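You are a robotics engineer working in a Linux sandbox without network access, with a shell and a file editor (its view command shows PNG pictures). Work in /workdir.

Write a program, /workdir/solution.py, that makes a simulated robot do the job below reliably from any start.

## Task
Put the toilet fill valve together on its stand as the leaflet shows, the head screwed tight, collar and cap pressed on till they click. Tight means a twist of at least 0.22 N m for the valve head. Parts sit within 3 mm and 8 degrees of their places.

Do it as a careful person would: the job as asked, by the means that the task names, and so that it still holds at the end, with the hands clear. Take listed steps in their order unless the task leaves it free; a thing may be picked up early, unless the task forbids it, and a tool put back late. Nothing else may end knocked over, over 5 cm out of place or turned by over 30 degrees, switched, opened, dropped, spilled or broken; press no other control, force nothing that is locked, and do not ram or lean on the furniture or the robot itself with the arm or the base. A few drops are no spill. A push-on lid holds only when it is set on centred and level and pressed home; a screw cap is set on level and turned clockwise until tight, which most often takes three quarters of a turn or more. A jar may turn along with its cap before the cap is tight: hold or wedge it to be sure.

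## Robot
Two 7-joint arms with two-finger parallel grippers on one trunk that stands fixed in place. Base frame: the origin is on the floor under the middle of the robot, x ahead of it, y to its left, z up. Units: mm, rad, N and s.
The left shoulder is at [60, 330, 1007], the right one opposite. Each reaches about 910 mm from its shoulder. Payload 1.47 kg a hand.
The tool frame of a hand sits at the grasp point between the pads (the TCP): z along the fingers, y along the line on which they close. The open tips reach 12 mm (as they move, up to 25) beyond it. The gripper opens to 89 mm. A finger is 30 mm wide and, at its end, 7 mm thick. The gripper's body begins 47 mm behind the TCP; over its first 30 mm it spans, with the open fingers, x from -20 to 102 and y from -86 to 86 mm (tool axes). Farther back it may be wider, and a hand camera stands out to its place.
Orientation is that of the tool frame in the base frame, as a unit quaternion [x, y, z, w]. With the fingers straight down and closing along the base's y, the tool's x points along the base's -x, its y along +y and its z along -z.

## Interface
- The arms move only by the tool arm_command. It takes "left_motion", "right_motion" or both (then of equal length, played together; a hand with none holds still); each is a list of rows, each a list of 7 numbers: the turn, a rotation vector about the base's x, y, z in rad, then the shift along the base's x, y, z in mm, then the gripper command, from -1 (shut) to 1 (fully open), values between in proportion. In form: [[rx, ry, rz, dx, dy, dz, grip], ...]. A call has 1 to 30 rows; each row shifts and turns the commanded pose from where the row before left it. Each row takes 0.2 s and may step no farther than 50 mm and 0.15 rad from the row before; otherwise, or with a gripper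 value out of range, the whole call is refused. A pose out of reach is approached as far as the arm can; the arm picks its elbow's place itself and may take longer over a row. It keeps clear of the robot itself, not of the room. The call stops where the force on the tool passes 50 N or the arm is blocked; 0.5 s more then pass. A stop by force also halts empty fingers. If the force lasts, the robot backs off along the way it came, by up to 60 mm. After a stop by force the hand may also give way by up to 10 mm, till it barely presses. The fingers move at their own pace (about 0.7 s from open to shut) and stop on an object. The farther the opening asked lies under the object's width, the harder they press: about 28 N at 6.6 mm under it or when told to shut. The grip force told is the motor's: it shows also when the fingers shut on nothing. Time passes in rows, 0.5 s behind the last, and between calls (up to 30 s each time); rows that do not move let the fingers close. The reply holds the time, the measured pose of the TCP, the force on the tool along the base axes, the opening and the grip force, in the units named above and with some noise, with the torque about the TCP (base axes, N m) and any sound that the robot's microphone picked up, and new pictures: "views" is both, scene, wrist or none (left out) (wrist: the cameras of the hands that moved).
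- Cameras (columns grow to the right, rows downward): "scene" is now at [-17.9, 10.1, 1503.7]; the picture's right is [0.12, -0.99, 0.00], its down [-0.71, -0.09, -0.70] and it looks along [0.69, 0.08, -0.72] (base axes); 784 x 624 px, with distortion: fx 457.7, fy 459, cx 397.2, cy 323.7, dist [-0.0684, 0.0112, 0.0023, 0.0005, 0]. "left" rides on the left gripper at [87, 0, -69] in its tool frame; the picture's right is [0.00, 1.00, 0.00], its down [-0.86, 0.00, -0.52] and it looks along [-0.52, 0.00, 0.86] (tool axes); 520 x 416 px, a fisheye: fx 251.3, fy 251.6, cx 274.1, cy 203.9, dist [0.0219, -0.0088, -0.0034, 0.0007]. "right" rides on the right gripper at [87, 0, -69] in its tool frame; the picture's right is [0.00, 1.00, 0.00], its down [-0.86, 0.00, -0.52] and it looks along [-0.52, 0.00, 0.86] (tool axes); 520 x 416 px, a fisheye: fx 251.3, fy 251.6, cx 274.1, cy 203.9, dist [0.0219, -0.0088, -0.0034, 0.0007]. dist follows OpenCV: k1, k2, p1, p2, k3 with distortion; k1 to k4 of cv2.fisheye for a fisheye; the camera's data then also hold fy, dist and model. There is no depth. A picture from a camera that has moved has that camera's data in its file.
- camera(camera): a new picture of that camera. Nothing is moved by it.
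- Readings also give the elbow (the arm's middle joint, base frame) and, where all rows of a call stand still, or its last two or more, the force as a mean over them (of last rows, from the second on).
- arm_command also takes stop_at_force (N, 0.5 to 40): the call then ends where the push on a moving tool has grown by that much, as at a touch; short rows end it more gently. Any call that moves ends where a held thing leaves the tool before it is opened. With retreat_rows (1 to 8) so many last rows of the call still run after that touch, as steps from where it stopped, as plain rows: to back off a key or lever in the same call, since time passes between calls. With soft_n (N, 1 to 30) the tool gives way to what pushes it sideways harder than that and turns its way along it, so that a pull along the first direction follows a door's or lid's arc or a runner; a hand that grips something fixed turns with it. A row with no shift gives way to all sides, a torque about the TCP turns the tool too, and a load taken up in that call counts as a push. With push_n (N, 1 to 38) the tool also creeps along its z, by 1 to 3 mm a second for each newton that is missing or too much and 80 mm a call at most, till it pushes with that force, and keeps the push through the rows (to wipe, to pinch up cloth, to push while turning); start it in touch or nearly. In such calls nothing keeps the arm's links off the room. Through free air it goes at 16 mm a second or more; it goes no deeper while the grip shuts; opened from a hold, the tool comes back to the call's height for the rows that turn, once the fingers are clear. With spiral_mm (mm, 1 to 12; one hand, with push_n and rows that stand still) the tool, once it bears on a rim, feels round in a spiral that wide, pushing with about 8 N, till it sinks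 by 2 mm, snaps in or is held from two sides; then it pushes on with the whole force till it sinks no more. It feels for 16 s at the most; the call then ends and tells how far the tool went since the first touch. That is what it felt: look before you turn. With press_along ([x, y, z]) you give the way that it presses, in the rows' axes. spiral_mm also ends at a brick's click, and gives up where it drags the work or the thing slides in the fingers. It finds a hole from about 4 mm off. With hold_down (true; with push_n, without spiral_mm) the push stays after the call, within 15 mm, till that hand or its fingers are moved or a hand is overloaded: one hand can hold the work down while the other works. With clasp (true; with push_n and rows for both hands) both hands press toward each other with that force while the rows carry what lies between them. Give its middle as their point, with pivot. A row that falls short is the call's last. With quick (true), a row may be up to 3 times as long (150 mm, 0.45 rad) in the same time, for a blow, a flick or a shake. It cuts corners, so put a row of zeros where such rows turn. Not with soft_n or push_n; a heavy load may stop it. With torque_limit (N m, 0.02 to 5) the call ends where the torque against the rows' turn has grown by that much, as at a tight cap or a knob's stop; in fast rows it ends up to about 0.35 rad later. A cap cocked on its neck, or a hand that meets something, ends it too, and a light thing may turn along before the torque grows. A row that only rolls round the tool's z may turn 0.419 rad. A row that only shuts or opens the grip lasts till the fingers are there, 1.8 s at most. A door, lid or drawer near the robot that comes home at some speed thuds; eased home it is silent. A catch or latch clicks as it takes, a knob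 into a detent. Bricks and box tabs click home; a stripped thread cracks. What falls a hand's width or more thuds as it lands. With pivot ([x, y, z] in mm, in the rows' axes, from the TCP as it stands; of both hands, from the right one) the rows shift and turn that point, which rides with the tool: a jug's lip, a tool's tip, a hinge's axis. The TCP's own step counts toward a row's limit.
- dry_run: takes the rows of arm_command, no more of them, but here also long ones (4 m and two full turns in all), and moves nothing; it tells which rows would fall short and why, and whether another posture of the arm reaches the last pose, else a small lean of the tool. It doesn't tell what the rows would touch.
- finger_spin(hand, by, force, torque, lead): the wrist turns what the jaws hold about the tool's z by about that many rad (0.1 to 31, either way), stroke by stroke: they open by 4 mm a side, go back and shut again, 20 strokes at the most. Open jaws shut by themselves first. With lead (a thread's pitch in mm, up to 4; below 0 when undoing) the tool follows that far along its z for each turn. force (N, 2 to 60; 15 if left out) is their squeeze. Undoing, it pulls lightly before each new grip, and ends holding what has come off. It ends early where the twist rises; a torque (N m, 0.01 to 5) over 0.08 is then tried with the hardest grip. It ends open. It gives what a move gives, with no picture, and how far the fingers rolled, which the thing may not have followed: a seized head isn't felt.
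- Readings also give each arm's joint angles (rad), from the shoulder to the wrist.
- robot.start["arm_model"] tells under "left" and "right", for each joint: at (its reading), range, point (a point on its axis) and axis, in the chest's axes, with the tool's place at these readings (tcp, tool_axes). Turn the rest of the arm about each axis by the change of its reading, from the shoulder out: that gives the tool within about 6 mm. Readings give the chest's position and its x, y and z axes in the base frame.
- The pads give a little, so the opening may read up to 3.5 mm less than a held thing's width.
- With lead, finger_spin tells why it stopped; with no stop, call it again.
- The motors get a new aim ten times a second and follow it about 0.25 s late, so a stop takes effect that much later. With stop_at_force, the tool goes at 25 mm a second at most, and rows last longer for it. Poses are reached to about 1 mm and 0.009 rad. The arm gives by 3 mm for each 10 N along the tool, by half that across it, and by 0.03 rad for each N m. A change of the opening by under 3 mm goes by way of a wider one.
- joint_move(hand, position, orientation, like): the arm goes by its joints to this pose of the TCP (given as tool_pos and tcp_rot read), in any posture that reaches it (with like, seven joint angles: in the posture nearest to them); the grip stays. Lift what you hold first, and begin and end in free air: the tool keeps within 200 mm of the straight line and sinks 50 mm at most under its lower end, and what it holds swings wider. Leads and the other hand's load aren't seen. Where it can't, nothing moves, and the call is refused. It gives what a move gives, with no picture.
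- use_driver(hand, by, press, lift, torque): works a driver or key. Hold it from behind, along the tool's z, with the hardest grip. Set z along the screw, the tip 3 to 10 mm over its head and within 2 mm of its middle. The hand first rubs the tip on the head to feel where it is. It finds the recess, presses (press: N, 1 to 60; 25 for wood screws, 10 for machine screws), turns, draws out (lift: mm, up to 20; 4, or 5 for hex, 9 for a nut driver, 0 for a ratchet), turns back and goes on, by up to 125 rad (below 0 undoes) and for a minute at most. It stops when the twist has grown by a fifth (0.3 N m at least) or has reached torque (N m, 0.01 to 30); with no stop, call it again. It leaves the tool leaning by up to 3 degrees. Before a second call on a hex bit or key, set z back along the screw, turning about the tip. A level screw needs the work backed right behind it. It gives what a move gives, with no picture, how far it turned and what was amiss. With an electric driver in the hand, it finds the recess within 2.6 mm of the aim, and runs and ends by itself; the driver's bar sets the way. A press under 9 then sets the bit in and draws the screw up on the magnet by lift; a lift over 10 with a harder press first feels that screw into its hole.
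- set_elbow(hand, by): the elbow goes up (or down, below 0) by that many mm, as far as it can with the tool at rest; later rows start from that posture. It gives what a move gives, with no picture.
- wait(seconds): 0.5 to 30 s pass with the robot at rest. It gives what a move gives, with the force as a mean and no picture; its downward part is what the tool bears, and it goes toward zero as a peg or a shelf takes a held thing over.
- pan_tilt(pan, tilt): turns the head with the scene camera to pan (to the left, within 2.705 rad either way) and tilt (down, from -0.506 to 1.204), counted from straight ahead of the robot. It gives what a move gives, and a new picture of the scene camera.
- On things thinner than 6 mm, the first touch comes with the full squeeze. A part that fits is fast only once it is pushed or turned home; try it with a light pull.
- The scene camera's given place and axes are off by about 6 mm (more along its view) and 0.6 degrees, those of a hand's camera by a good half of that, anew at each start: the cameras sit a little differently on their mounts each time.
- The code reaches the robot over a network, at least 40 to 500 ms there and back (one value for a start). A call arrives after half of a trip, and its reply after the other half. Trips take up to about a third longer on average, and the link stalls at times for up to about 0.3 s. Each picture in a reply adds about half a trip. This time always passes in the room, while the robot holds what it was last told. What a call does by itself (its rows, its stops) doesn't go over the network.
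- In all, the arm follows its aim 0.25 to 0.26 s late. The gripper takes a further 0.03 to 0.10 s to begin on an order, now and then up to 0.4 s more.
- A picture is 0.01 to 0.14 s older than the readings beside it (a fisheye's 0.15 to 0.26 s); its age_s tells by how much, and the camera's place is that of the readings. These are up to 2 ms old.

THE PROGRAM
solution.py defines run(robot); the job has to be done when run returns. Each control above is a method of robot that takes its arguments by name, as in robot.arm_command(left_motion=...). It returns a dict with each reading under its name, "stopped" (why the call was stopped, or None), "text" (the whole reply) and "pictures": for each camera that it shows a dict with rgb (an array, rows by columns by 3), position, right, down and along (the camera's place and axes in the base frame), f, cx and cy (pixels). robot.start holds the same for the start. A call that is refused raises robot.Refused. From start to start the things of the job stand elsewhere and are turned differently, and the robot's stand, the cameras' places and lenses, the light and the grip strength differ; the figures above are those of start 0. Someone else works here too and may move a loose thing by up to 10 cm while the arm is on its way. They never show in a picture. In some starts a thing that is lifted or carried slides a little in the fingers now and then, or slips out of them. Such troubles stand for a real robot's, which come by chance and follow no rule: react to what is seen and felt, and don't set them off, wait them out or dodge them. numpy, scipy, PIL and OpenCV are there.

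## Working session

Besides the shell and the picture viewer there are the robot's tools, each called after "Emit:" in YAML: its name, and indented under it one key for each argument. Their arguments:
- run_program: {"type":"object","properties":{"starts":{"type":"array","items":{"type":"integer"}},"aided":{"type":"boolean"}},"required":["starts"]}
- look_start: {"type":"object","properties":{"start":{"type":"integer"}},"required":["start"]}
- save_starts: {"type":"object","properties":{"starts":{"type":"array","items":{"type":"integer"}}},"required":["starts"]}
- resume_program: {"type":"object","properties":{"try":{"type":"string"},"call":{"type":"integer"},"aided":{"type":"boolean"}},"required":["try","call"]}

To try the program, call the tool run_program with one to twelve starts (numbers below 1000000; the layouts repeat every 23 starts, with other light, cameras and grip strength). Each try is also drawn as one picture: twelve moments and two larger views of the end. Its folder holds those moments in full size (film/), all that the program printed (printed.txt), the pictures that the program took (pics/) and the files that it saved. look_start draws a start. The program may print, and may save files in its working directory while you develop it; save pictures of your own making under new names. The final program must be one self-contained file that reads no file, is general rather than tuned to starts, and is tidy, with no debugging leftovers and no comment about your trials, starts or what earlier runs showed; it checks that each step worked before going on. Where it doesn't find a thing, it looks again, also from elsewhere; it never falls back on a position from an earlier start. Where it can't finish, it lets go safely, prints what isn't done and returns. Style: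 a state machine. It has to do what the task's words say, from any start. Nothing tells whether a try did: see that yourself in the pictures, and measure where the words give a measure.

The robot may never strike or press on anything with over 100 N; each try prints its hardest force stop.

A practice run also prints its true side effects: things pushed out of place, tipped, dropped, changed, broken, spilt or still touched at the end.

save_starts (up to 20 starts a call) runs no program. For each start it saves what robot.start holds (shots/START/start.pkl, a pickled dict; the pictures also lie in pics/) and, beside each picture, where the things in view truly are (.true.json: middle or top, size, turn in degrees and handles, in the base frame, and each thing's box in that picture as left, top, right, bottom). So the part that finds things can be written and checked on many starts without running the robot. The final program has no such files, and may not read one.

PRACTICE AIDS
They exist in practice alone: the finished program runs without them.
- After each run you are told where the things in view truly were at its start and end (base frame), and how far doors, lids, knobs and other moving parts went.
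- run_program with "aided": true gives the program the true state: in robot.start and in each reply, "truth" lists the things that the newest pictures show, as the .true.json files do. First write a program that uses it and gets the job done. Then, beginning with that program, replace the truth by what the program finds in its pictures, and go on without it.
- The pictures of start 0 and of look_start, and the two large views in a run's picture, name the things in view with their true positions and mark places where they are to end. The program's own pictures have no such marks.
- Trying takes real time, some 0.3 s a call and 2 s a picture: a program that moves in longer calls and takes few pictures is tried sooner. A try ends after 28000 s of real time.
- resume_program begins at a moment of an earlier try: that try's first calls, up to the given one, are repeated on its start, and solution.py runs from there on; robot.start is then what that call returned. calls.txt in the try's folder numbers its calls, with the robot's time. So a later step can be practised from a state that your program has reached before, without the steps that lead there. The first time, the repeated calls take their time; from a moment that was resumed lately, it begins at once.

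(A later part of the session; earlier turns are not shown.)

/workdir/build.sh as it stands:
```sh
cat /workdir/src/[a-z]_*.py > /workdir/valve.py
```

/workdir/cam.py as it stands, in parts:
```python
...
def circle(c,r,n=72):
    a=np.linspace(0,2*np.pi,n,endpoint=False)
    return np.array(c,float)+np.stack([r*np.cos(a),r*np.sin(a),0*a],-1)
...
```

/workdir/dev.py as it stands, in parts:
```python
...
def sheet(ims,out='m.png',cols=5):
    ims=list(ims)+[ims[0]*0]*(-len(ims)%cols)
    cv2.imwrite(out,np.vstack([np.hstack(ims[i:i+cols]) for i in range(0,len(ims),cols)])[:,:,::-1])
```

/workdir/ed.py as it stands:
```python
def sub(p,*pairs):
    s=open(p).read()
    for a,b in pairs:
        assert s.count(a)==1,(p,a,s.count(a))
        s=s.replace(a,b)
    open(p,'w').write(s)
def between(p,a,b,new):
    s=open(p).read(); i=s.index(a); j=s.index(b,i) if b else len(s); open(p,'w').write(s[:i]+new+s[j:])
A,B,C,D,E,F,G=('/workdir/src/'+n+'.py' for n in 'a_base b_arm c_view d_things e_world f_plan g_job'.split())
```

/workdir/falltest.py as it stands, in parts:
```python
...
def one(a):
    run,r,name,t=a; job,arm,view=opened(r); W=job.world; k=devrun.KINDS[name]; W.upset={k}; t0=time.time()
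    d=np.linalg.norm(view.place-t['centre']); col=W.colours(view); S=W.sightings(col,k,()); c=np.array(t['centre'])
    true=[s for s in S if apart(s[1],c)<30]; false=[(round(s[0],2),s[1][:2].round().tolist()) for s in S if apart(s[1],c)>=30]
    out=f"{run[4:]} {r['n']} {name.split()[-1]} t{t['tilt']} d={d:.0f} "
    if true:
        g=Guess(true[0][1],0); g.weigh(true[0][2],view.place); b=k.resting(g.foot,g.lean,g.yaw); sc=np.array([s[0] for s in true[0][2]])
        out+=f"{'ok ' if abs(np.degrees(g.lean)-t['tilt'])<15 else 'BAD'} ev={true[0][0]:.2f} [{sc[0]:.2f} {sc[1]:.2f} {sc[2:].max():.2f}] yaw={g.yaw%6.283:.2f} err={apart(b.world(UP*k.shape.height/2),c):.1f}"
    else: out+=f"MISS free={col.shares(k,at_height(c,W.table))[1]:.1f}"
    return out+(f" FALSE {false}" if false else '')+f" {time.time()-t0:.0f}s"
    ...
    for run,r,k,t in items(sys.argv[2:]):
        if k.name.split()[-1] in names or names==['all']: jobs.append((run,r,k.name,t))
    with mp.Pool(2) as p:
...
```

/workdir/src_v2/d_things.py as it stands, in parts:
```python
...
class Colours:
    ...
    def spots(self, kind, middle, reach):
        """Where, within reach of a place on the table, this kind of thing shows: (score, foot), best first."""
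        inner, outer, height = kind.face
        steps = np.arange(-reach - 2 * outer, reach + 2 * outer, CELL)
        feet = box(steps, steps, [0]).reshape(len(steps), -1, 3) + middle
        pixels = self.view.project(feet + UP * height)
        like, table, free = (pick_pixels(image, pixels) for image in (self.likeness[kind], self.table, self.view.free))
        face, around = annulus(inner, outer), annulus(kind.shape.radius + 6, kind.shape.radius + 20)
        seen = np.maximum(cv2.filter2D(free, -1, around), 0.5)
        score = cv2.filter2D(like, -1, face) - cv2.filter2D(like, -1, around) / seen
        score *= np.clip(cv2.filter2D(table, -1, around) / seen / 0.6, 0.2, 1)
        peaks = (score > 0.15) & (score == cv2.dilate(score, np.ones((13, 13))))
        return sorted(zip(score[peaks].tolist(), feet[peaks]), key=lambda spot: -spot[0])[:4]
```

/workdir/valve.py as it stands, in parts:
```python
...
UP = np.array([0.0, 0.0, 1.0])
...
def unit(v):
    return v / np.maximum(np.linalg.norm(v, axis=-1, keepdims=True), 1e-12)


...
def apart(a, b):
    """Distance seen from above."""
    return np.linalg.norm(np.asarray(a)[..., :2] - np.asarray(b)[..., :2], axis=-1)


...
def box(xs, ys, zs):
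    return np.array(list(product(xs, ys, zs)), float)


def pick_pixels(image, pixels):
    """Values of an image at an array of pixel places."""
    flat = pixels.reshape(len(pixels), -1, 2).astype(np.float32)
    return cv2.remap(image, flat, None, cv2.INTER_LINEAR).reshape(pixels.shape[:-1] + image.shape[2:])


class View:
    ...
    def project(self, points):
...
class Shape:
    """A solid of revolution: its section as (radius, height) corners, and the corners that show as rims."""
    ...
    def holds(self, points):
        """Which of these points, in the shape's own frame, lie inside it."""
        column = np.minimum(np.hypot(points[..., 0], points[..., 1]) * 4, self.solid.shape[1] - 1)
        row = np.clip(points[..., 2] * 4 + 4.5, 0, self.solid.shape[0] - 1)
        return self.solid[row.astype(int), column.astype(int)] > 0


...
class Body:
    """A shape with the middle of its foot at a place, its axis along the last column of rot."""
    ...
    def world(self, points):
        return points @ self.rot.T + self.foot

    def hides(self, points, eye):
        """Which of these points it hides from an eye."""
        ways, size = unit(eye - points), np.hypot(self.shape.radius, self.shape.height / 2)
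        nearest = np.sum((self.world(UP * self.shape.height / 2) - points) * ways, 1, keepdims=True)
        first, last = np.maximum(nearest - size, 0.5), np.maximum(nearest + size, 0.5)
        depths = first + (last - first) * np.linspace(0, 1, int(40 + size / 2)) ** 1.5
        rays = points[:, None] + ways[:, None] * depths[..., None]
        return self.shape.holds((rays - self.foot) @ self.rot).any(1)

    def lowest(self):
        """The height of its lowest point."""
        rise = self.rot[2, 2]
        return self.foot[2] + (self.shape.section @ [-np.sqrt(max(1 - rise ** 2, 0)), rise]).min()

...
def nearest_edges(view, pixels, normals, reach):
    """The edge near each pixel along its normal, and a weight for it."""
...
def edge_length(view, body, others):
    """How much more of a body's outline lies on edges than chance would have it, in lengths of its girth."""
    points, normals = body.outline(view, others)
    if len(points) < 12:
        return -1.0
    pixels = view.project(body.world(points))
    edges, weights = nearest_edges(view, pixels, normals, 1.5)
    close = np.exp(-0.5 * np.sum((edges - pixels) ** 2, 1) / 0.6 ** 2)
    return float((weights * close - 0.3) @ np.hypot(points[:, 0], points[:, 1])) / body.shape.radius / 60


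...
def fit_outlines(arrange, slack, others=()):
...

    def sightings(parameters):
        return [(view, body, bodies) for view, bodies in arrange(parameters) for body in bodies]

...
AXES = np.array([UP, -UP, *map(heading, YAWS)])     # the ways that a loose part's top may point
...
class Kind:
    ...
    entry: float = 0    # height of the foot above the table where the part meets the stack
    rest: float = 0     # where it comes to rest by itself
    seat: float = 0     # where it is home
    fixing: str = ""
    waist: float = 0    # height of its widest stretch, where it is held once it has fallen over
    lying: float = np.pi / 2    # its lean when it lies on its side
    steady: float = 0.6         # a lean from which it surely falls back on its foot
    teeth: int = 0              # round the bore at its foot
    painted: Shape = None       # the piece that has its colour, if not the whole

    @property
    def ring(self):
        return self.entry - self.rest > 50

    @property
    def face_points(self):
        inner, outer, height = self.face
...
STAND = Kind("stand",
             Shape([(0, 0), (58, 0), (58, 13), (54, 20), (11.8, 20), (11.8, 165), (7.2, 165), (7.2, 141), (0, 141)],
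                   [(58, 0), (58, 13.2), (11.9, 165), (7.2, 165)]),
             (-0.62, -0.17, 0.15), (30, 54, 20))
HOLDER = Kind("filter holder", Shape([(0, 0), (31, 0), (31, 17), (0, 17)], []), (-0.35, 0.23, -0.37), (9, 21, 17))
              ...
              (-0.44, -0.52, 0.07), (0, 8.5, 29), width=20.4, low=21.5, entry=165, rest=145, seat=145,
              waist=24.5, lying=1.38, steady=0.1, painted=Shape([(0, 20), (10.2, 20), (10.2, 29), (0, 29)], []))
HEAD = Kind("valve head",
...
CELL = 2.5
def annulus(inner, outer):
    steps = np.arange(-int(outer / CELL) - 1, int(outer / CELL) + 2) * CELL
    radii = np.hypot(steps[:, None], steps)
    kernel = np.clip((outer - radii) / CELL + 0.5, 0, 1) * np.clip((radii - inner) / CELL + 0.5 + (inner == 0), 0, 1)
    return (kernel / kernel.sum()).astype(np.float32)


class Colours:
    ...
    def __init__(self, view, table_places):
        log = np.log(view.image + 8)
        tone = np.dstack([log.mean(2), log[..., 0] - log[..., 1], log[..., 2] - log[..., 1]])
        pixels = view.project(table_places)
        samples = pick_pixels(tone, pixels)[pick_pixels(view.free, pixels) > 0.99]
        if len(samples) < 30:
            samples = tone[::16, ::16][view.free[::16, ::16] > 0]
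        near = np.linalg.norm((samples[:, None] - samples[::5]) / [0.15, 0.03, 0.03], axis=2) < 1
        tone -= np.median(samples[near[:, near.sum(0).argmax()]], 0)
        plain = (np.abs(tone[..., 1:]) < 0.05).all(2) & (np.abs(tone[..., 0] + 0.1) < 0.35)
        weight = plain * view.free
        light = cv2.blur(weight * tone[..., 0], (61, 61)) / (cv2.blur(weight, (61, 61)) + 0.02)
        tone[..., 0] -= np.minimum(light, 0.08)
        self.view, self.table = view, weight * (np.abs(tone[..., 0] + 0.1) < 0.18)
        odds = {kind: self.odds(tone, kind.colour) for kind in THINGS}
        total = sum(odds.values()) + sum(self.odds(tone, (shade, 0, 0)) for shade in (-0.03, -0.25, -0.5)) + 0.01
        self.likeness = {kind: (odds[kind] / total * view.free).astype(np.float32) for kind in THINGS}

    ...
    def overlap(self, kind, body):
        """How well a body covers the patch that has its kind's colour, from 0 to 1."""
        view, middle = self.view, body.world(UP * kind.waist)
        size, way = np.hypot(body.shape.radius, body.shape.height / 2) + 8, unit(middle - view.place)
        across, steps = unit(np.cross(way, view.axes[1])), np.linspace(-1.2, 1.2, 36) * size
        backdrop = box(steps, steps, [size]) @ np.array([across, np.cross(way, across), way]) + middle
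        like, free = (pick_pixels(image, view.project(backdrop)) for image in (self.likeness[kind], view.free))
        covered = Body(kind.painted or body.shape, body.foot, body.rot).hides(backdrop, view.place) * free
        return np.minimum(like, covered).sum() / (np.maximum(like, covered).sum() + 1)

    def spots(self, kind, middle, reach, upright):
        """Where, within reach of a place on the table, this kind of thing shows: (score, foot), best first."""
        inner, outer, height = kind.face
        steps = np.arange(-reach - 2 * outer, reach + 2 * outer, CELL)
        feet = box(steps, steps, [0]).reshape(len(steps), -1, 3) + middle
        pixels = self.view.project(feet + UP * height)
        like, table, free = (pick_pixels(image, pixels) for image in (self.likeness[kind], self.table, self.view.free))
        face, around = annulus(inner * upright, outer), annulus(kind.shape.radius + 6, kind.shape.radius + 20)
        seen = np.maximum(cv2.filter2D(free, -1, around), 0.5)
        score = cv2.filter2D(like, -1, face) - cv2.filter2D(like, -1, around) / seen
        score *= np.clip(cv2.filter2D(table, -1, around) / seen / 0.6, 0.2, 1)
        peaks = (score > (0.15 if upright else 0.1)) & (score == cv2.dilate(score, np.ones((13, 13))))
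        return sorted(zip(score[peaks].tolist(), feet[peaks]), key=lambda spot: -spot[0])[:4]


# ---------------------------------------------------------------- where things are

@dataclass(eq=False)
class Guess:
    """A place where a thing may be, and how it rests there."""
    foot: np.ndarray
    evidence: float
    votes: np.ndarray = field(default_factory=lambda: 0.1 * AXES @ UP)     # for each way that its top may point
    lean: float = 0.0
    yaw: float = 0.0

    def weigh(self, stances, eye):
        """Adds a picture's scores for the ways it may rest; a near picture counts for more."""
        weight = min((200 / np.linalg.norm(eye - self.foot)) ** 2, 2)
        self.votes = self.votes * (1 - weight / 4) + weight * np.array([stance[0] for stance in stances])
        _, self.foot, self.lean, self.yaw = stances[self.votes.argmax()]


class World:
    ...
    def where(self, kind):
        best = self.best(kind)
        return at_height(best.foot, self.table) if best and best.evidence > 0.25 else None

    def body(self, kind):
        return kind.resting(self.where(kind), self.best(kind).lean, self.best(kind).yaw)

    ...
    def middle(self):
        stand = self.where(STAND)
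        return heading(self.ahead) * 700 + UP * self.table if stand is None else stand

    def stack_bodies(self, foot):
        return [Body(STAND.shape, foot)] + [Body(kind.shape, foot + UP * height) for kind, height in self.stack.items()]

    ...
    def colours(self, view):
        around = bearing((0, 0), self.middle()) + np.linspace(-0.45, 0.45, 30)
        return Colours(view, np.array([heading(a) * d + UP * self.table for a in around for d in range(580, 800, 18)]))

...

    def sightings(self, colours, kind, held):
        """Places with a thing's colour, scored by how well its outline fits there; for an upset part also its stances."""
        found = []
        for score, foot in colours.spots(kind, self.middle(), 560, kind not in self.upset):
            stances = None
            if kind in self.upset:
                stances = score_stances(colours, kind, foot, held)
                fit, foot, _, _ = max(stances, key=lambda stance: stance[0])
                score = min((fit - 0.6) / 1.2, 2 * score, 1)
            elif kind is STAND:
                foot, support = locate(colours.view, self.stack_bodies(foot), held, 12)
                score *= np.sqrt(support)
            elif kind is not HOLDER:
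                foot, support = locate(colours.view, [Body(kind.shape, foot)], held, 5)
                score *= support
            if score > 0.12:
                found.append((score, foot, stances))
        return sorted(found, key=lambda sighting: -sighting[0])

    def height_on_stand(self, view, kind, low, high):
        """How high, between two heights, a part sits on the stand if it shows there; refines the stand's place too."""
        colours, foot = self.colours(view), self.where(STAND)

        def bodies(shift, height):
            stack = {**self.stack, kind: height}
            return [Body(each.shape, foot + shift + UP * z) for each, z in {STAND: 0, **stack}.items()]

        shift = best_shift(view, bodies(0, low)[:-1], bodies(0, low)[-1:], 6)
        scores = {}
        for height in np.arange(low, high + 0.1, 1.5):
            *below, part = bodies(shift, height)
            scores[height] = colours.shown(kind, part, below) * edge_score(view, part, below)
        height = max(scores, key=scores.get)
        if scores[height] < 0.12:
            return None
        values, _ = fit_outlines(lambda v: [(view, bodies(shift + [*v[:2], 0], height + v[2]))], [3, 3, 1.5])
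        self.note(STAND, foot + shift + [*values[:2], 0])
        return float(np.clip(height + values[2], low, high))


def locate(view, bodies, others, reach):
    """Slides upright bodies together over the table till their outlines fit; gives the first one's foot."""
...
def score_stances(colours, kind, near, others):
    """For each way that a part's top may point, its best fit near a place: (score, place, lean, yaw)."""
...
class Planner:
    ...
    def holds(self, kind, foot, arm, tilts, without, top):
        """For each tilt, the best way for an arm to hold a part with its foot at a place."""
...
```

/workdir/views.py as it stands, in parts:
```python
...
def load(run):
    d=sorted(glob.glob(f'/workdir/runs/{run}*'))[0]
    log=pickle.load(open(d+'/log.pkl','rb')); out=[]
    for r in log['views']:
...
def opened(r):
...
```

View /workdir/m.png

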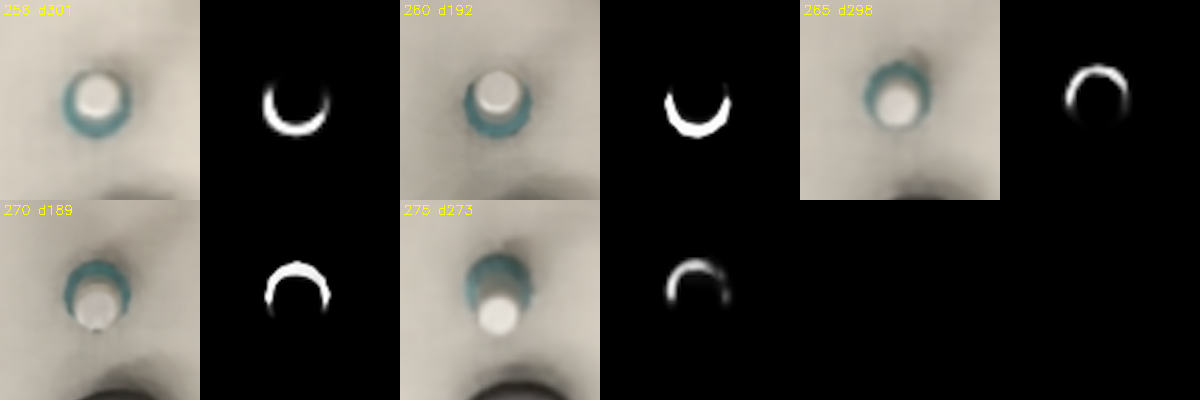

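```bash
cd /workdir; python3 - <<'E'
from ed import *
between(C,'    def hides(self','    def lowest','''    def screen(self, points, eye):
        """For each point, the height on the body that an eye sees in its stead, or -1 if the point is not hidden."""
        ways, size = unit(eye - points), np.hypot(self.shape.radius, self.shape.height / 2)
        nearest = np.sum((self.world(UP * self.shape.height / 2) - points) * ways, 1, keepdims=True)
        first, last = np.maximum(nearest - size, 0.5), np.maximum(nearest + size, 0.5)
        depths = first + (last - first) * np.linspace(1, 0, int(40 + size / 2)) ** 1.5
        rays = (points[:, None] + ways[:, None] * depths[..., None] - self.foot) @ self.rot
        inside = self.shape.holds(rays)
        return np.where(inside.any(1), rays[np.arange(len(rays)), inside.argmax(1), 2], -1)

    def hides(self, points, eye):
        return self.screen(points, eye) > -1

''')
sub(D,('    painted: Shape = None       # the piece that has its colour, if not the whole','    painted: float = 0          # the height from which on it has its colour'),
('painted=Shape([(0, 20), (10.2, 20), (10.2, 29), (0, 29)], []))','painted=20)'),
("covered = Body(kind.painted or body.shape, body.foot, body.rot).hides(backdrop, view.place) * free","covered = (body.screen(backdrop, view.place) >= kind.painted) * free"),
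("self.view, self.table = view, weight * (np.abs(tone[..., 0] + 0.1) < 0.18)","self.view, self.shade, self.table = view, tone[..., 0].copy(), weight * (np.abs(tone[..., 0] + 0.1) < 0.18)"))
between(D,'    def spots(',None,'''    def spots(self, kind, middle, reach, upright):
        """Where, within reach of a place on the table, this kind of thing shows: (score, foot), best first."""
        inner, outer, height = kind.face
        steps = np.arange(-reach - 2 * outer, reach + 2 * outer, CELL)
        feet = box(steps, steps, [0]).reshape(len(steps), -1, 3) + middle
        pixels = self.view.project(feet + UP * height)
        like, table, free = (pick_pixels(image, pixels) for image in (self.likeness[kind], self.table, self.view.free))
        around = annulus(kind.shape.radius + 6, kind.shape.radius + 20)
        seen = np.maximum(cv2.filter2D(free, -1, around), 0.5)
        score = cv2.filter2D(like, -1, annulus(inner, outer))
        if not upright:
            shade, whole = pick_pixels(self.shade, pixels), annulus(0, kind.shape.radius + 6)
            variance = cv2.filter2D(shade ** 2, -1, whole) - cv2.filter2D(shade, -1, whole) ** 2
            score = np.maximum(score, cv2.filter2D(like, -1, annulus(0, outer))) * np.clip(variance / 0.003, 0, 1)
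        score -= cv2.filter2D(like, -1, around) / seen
        score *= np.clip(cv2.filter2D(table, -1, around) / seen / 0.6, 0.2, 1)
        peaks = (score > (0.15 if upright else 0.08)) & (score == cv2.dilate(score, np.ones((13, 13))))
        return sorted(zip(score[peaks].tolist(), feet[peaks]), key=lambda spot: -spot[0])[:4]
''')
sub(E,('0.1 * AXES @ UP)','0.02 * AXES @ UP)'))
between(E,'    def sightings(','    def height_on_stand','''    def sightings(self, colours, kind, held):
        """Places with a thing's colour, scored by how well its outline fits there; for an upset part also its stances."""
        found, spots = [], colours.spots(kind, self.middle(), 560, kind not in self.upset)
        expected = self.where(kind)
        if kind in self.upset and expected is not None and all(apart(foot, expected) > 15 for _, foot in spots):
            spots.append((0, expected))
        for score, foot in spots:
            stances = None
            if kind in self.upset:
                stances = score_stances(colours, kind, foot, held)
                fit, foot, _, _ = max(stances, key=lambda stance: stance[0])
                score = np.clip((fit - 0.6) / 1.1, 0, 1) ** 2
            elif kind is STAND:
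                foot, support = locate(colours.view, self.stack_bodies(foot), held, 12)
                score *= np.sqrt(support)
            elif kind is not HOLDER:
                foot, support = locate(colours.view, [Body(kind.shape, foot)], held, 5)
                score *= support
            if score > 0.12:
                found.append((score, foot, stances))
        return sorted(found, key=lambda sighting: -sighting[0])

''')
E
sh build.sh; sed -i "s/false=\[(round(s\[0\],2)/false=[(round(float(s[0]),2)/; s/if k.name.split()\[-1\] in names or names==\['all'\]:/if r['n']>55 and (k.name.split()[-1] in names or names==['all']):/; s/W.upset={k};/W.upset={k}; W.guesses[k]=[];/" falltest.py
export OMP_NUM_THREADS=1; time python3 falltest.py all 033_start0 033_start2 033_start20 > /tmp/ft.txt; wc -l /tmp/ft.txt; grep -c ' ok ' /tmp/ft.txt; grep -E 'BAD|MISS|ev=0.[0-3]|FALSE \[\(0.[3-9]' /tmp/ft.txt | cut -c1-150; grep collar /tmp/ft.txt | cut -c1-110
```

```text
164 /tmp/ft.txt
159
start0 82 washer t180 d=428 ok  ev=1.00 [1.45 1.80 1.00] yaw=0.03 err=1.5 FALSE [(0.63, [509.0, -183.0])] 3s
start0 156 collar t180 d=408 BAD ev=1.00 [1.66 1.71 0.63] yaw=0.00 err=0.5 4s
start0 416 cap t180 d=187 ok  ev=0.37 [0.90 1.27 0.45] yaw=0.02 err=0.6 2s
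start2 70 washer t0 d=400 ok  ev=1.00 [1.99 1.52 0.74] yaw=0.00 err=0.5 FALSE [(0.35, [1291.0, 384.0])] 3s
start2 96 washer t0 d=422 ok  ev=1.00 [1.91 1.44 1.08] yaw=6.28 err=0.5 FALSE [(0.39, [1288.0, 382.0])] 3s
start2 190 cup t90 d=169 ok  ev=0.16 [0.19 0.16 1.05] yaw=0.91 err=0.9 1s
start2 261 head t180 d=291 ok  ev=0.23 [0.18 1.13 0.50] yaw=0.01 err=1.3 FALSE [(0.15, [832.0, 171.0]), (0.13, [1093.0, 402.0])] 4s
start2 291 head t180 d=165 ok  ev=0.32 [0.10 1.22 0.25] yaw=0.01 err=0.7 3s
start2 383 cap t0 d=401 ok  ev=0.78 [1.57 1.30 1.08] yaw=0.17 err=1.0 FALSE [(0.3, [841.0, 166.0]), (0.14, [948.0, 348.0])] 3s
start2 388 cap t0 d=298 ok  ev=0.47 [1.35 1.29 0.86] yaw=0.00 err=0.1 FALSE [(0.42, [837.0, 162.0])] 3s
start2 413 cap t180 d=396 BAD ev=0.52 [1.39 1.38 0.93] yaw=6.21 err=1.1 FALSE [(0.4, [840.0, 167.0]), (0.14, [947.0, 347.0])] 3s
start2 425 cap t180 d=186 ok  ev=0.82 [0.98 1.60 0.68] yaw=6.28 err=1.0 FALSE [(0.42, [1100.0, 272.0]), (0.17, [861.0, 147.0])] 3s
start2 437 cap t180 d=182 ok  ev=0.38 [0.81 1.28 0.54] yaw=0.02 err=1.2 1s
start20 75 washer t180 d=390 BAD ev=1.00 [1.97 2.01 0.66] yaw=6.28 err=1.1 3s
start20 101 washer t180 d=180 ok  ev=0.58 [0.87 1.43 0.66] yaw=6.28 err=1.2 FALSE [(0.94, [513.0, 134.0])] 3s
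start20 124 collar t180 d=382 BAD ev=1.00 [1.78 1.82 0.49] yaw=6.28 err=0.5 3s
start20 154 cup t0 d=290 ok  ev=1.00 [1.78 1.75 0.64] yaw=0.00 err=0.6 FALSE [(0.44, [1091.0, 117.0])] 3s
start20 178 cup t0 d=289 ok  ev=1.00 [1.70 1.70 0.61] yaw=0.00 err=0.7 FALSE [(0.75, [1130.0, 137.0])] 3s
start20 209 cup t90 d=287 ok  ev=1.00 [0.22 0.23 1.96] yaw=2.98 err=1.0 FALSE [(0.63, [1096.0, 140.0])] 4s
start20 252 filter t180 d=398 ok  ev=0.35 [0.77 1.25 0.93] yaw=0.00 err=1.2 1s
start20 260 filter t180 d=192 ok  ev=0.33 [0.19 1.23 0.38] yaw=6.24 err=1.0 1s
start20 265 filter t180 d=298 ok  ev=0.35 [0.76 1.25 0.54] yaw=6.26 err=0.8 1s
start20 270 filter t180 d=189 ok  ev=0.20 [0.07 1.09 0.42] yaw=6.28 err=1.2 1s
start20 275 filter t180 d=273 ok  ev=0.15 [0.25 1.03 0.54] yaw=6.24 err=0.6 1s
start20 280 filter t180 d=173 MISS free=1.0 1s
start20 356 seal t121 d=427 ok  ev=0.26 [0.22 0.14 1.16] yaw=2.87 err=1.3 FALSE [(0.21, [972.0, 355.0])] 3s
start20 379 cap t0 d=383 ok  ev=0.73 [1.54 1.48 0.99] yaw=0.04 err=1.8 FALSE [(0.58, [841.0, 51.0])] 3s
start20 384 cap t0 d=299 ok  ev=1.00 [1.71 1.63 0.73] yaw=0.00 err=1.4 FALSE [(0.61, [842.0, 50.0]), (0.13, [958.0, 233.0])] 3s
start20 389 cap t0 d=170 ok  ev=0.79 [1.58 0.62 0.54] yaw=0.00 err=1.3 FALSE [(0.31, [1231.0, 348.0])] 3s
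start20 409 cap t180 d=375 ok  ev=0.77 [1.20 1.56 1.00] yaw=0.03 err=0.6 FALSE [(0.72, [841.0, 51.0])] 3s
start0 112 collar t0 d=305 ok  ev=1.00 [1.96 2.00 0.33] yaw=0.00 err=1.1 3s
start0 117 collar t0 d=172 ok  ev=0.93 [1.66 1.50 0.18] yaw=6.27 err=1.1 4s
start0 129 collar t0 d=391 ok  ev=0.89 [1.60 1.64 0.65] yaw=6.22 err=0.5 3s
start0 133 collar t0 d=304 ok  ev=1.00 [1.93 1.98 0.39] yaw=6.28 err=0.8 3s
start0 138 collar t0 d=173 ok  ev=0.79 [1.58 1.33 0.18] yaw=6.28 err=0.6 4s
start0 156 collar t180 d=408 BAD ev=1.00 [1.66 1.71 0.63] yaw=0.00 err=0.5 4s
start0 160 collar t180 d=305 ok  ev=1.00 [1.85 2.28 0.39] yaw=6.27 err=0.4 3s
start0 164 collar t180 d=196 ok  ev=1.00 [1.51 2.26 0.22] yaw=0.00 err=0.4 3s
start0 168 collar t180 d=302 ok  ev=1.00 [1.89 2.37 0.52] yaw=6.28 err=0.9 3s
start0 172 collar t180 d=193 ok  ev=1.00 [1.70 2.48 0.41] yaw=6.26 err=0.6 3s
start0 176 collar t180 d=277 ok  ev=1.00 [1.57 2.17 0.48] yaw=0.03 err=0.6 3s
start0 180 collar t180 d=176 ok  ev=1.00 [1.32 2.01 0.40] yaw=0.00 err=0.7 3s
start2 100 collar t0 d=300 ok  ev=1.00 [2.07 2.04 0.45] yaw=6.28 err=0.6 3s
start2 105 collar t0 d=168 ok  ev=0.94 [1.67 1.51 0.23] yaw=0.00 err=0.2 FALSE [(0.15, [1308.0, -170.0])] 3s
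start2 117 collar t0 d=396 ok  ev=0.95 [1.66 1.67 0.70] yaw=6.21 err=0.3 3s
start2 123 collar t0 d=303 ok  ev=0.93 [1.59 1.66 0.40] yaw=6.28 err=0.8 3s
start2 128 collar t0 d=171 ok  ev=0.62 [1.47 1.26 0.17] yaw=6.28 err=0.9 3s
start2 143 collar t0 d=388 ok  ev=0.87 [1.56 1.62 0.63] yaw=0.00 err=0.1 3s
start20 106 collar t0 d=307 ok  ev=1.00 [2.09 2.11 0.46] yaw=0.00 err=0.9 3s
start20 111 collar t0 d=173 ok  ev=1.00 [1.73 1.56 0.29] yaw=6.28 err=1.3 3s
start20 124 collar t180 d=382 BAD ev=1.00 [1.78 1.82 0.49] yaw=6.28 err=0.5 3s
start20 128 collar t180 d=307 ok  ev=1.00 [2.00 2.28 0.57] yaw=6.28 err=1.0 FALSE [(0.28, [685.0, -99.0])] 3s
start20 132 collar t180 d=198 ok  ev=1.00 [1.75 2.45 0.27] yaw=0.00 err=0.5 3s
start20 136 collar t180 d=304 ok  ev=1.00 [1.99 2.39 0.41] yaw=6.28 err=0.9 3s
start20 140 collar t180 d=195 ok  ev=1.00 [1.67 2.42 0.49] yaw=0.00 err=0.6 3s
start20 144 collar t180 d=279 ok  ev=1.00 [1.63 2.12 0.45] yaw=6.28 err=0.7 3s
start20 148 collar t180 d=178 ok  ev=1.00 [1.36 2.04 0.42] yaw=6.27 err=0.4 3s
real	2m58.909s
user	5m47.343s
sys	0m6.648s
```

```bash
cd /workdir; cat > t.py <<'E'
from crops import *
ims=[]
for run,n,k,p in(('033_start0',82,WASHER,(509,-183)),('033_start20',101,WASHER,(513,134)),('033_start20',409,CAP,(841,51)),('033_start2',190,CUP,None)):
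    r=[r for r in load(run) if r['n']==n][0]; job,arm,view=opened(r); W=job.world; col=W.colours(view)
    im=view.image.clip(0,255).astype(np.uint8).copy()
    for s,f in col.spots(k,W.middle(),560,False):
        p=view.project(f+UP*k.face[2]).astype(int); cv2.circle(im,tuple(p.tolist()),8,(255,0,0),1); cv2.putText(im,f'{s:.2f}',(int(p[0])+8,int(p[1])),0,0.4,(255,0,0),1)
    ims+=[im]
sheet(ims,cols=2)
E
python3 t.py
```

```text
(no output)
```

View /workdir/m.png

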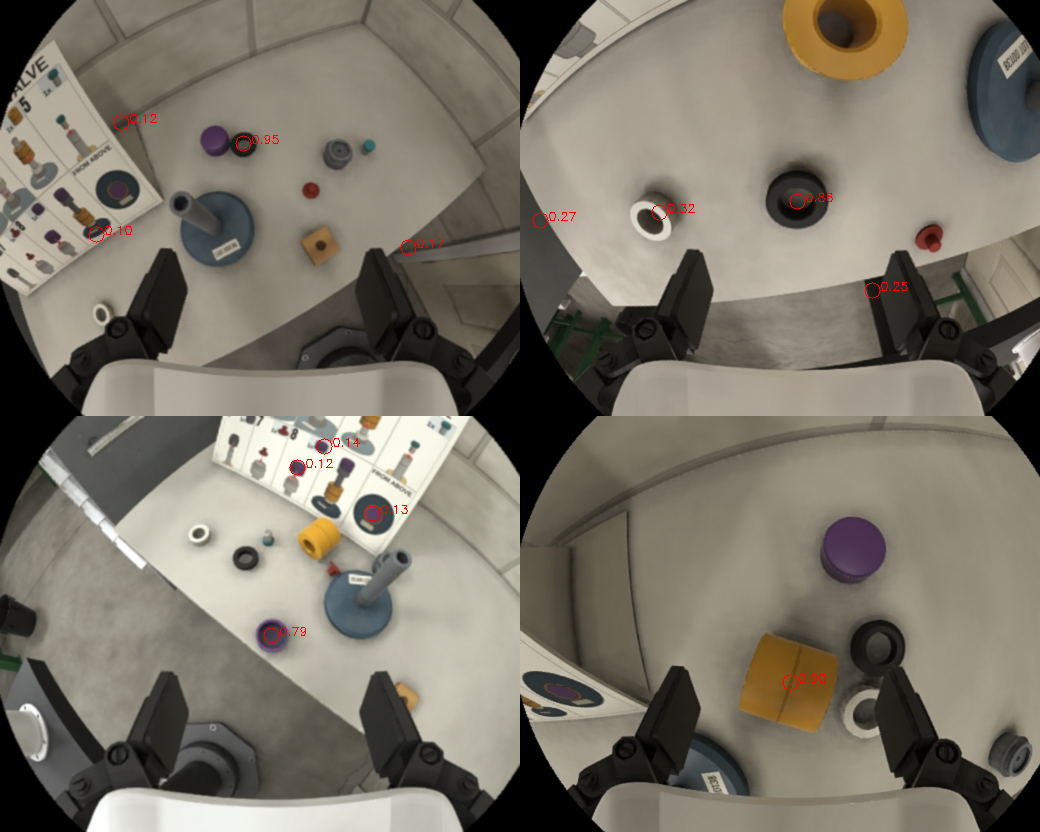

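```bash
cd /workdir; python3 - <<'E'
from ed import *
sub(C,('''    pixels = view.project(body.world(points))
    edges, weights = nearest_edges(view, pixels, normals, 1.5)
    close = np.exp(-0.5 * np.sum((edges - pixels) ** 2, 1) / 0.6 ** 2)
''','''    pixels, slack = view.project(body.world(points)), max(1, 250 / np.linalg.norm(view.place - body.foot))
    edges, weights = nearest_edges(view, pixels, normals, 1.5 * slack)
    close = np.exp(-0.5 * np.sum((edges - pixels) ** 2, 1) / (0.6 * slack) ** 2)
'''))
sub(D,("            score = np.maximum(score, cv2.filter2D(like, -1, annulus(0, outer))) * np.clip(variance / 0.003, 0, 1)\n",
"""            disc, rim = (cv2.filter2D(like, -1, annulus(*band)) for band in ((0, outer), (0.7 * outer, 1.15 * outer)))
            score = np.max([score, disc, rim], 0) * np.clip(variance / 0.003, 0, 1)
"""),("peaks = (score > (0.15 if upright else 0.08)) &","peaks = (score > 0.15) &"))
sub(E,("spots.append((0, expected))","spots.append((0.5, expected))"),("score = np.clip((fit - 0.6) / 1.1, 0, 1) ** 2","score *= np.clip((fit - 0.6) / 0.8, 0, 1)"))
E
sh build.sh; export OMP_NUM_THREADS=1; (time python3 falltest.py all 033_start0 033_start2 033_start20 > /tmp/ft.txt) 2>&1 | grep real; wc -l /tmp/ft.txt; grep -c ' ok ' /tmp/ft.txt; grep -E 'BAD|MISS|ev=0.[0-3]|FALSE \[\(0.[2-9]' /tmp/ft.txt | cut -c1-150
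```

```text
real	2m30.553s
164 /tmp/ft.txt
157
start0 117 collar t0 d=172 ok  ev=0.81 [1.85 1.78 0.38] yaw=6.27 err=1.1 FALSE [(0.23, [1239.0, -200.0])] 4s
start0 138 collar t0 d=173 ok  ev=0.87 [1.75 1.64 0.37] yaw=6.28 err=0.6 FALSE [(0.24, [1234.0, -160.0])] 4s
start0 156 collar t180 d=408 BAD ev=0.89 [1.66 1.71 0.63] yaw=0.00 err=0.5 4s
start0 288 head t0 d=413 ok  ev=0.86 [2.16 1.46 1.26] yaw=6.27 err=0.4 FALSE [(0.24, [784.0, 131.0])] 2s
start0 316 head t0 d=394 ok  ev=0.87 [2.35 1.23 1.24] yaw=6.28 err=0.5 FALSE [(0.25, [784.0, 132.0])] 2s
start2 105 collar t0 d=168 ok  ev=0.81 [1.90 1.84 0.46] yaw=0.00 err=0.2 FALSE [(0.32, [1308.0, -170.0])] 3s
start2 117 collar t0 d=396 ok  ev=0.83 [1.66 1.67 0.70] yaw=6.21 err=0.3 FALSE [(0.28, [401.0, -365.0])] 3s
start2 413 cap t180 d=396 BAD ev=0.80 [1.39 1.38 0.93] yaw=6.21 err=1.1 2s
start20 75 washer t180 d=390 BAD ev=0.96 [1.97 2.01 0.66] yaw=6.28 err=1.1 FALSE [(0.12, [1161.0, 361.0])] 3s
start20 101 washer t180 d=180 ok  ev=0.86 [1.03 1.62 0.83] yaw=6.28 err=1.2 FALSE [(0.25, [513.0, 134.0])] 3s
start20 124 collar t180 d=382 BAD ev=0.88 [1.78 1.82 0.49] yaw=6.28 err=0.5 3s
start20 128 collar t180 d=307 ok  ev=0.90 [2.00 2.28 0.57] yaw=6.28 err=1.0 FALSE [(0.41, [685.0, -99.0])] 3s
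start20 159 cup t0 d=174 BAD ev=0.89 [1.81 1.84 0.75] yaw=6.27 err=0.5 1s
start20 183 cup t0 d=173 BAD ev=0.88 [1.78 1.81 0.65] yaw=0.01 err=0.9 1s
start20 252 filter t180 d=398 ok  ev=0.31 [0.77 1.25 0.93] yaw=0.00 err=1.2 1s
start20 256 filter t180 d=301 ok  ev=0.25 [0.85 1.36 0.49] yaw=0.01 err=1.1 2s
start20 260 filter t180 d=192 ok  ev=0.34 [0.23 1.46 0.36] yaw=6.28 err=0.9 1s
start20 265 filter t180 d=298 ok  ev=0.18 [0.76 1.27 0.52] yaw=0.03 err=0.9 1s
start20 270 filter t180 d=189 ok  ev=0.31 [0.17 1.34 0.54] yaw=6.27 err=1.2 1s
start20 275 filter t180 d=273 MISS free=1.0 0s
start20 280 filter t180 d=173 ok  ev=0.27 [0.32 1.40 0.64] yaw=6.27 err=0.9 1s
start20 309 seal t0 d=304 ok  ev=0.98 [1.79 0.92 0.98] yaw=0.01 err=0.9 FALSE [(0.57, [1004.0, 375.0])] 2s
start20 331 seal t0 d=304 ok  ev=0.97 [1.82 0.96 0.97] yaw=5.90 err=1.2 FALSE [(0.38, [994.0, 371.0]), (0.13, [1257.0, 216.0])] 3s
start20 356 seal t121 d=427 ok  ev=0.35 [0.22 0.14 1.16] yaw=2.87 err=1.3 FALSE [(0.26, [972.0, 355.0])] 2s
start20 389 cap t0 d=170 ok  ev=0.98 [1.67 1.00 0.65] yaw=0.00 err=1.3 FALSE [(0.2, [1231.0, 348.0])] 3s
```

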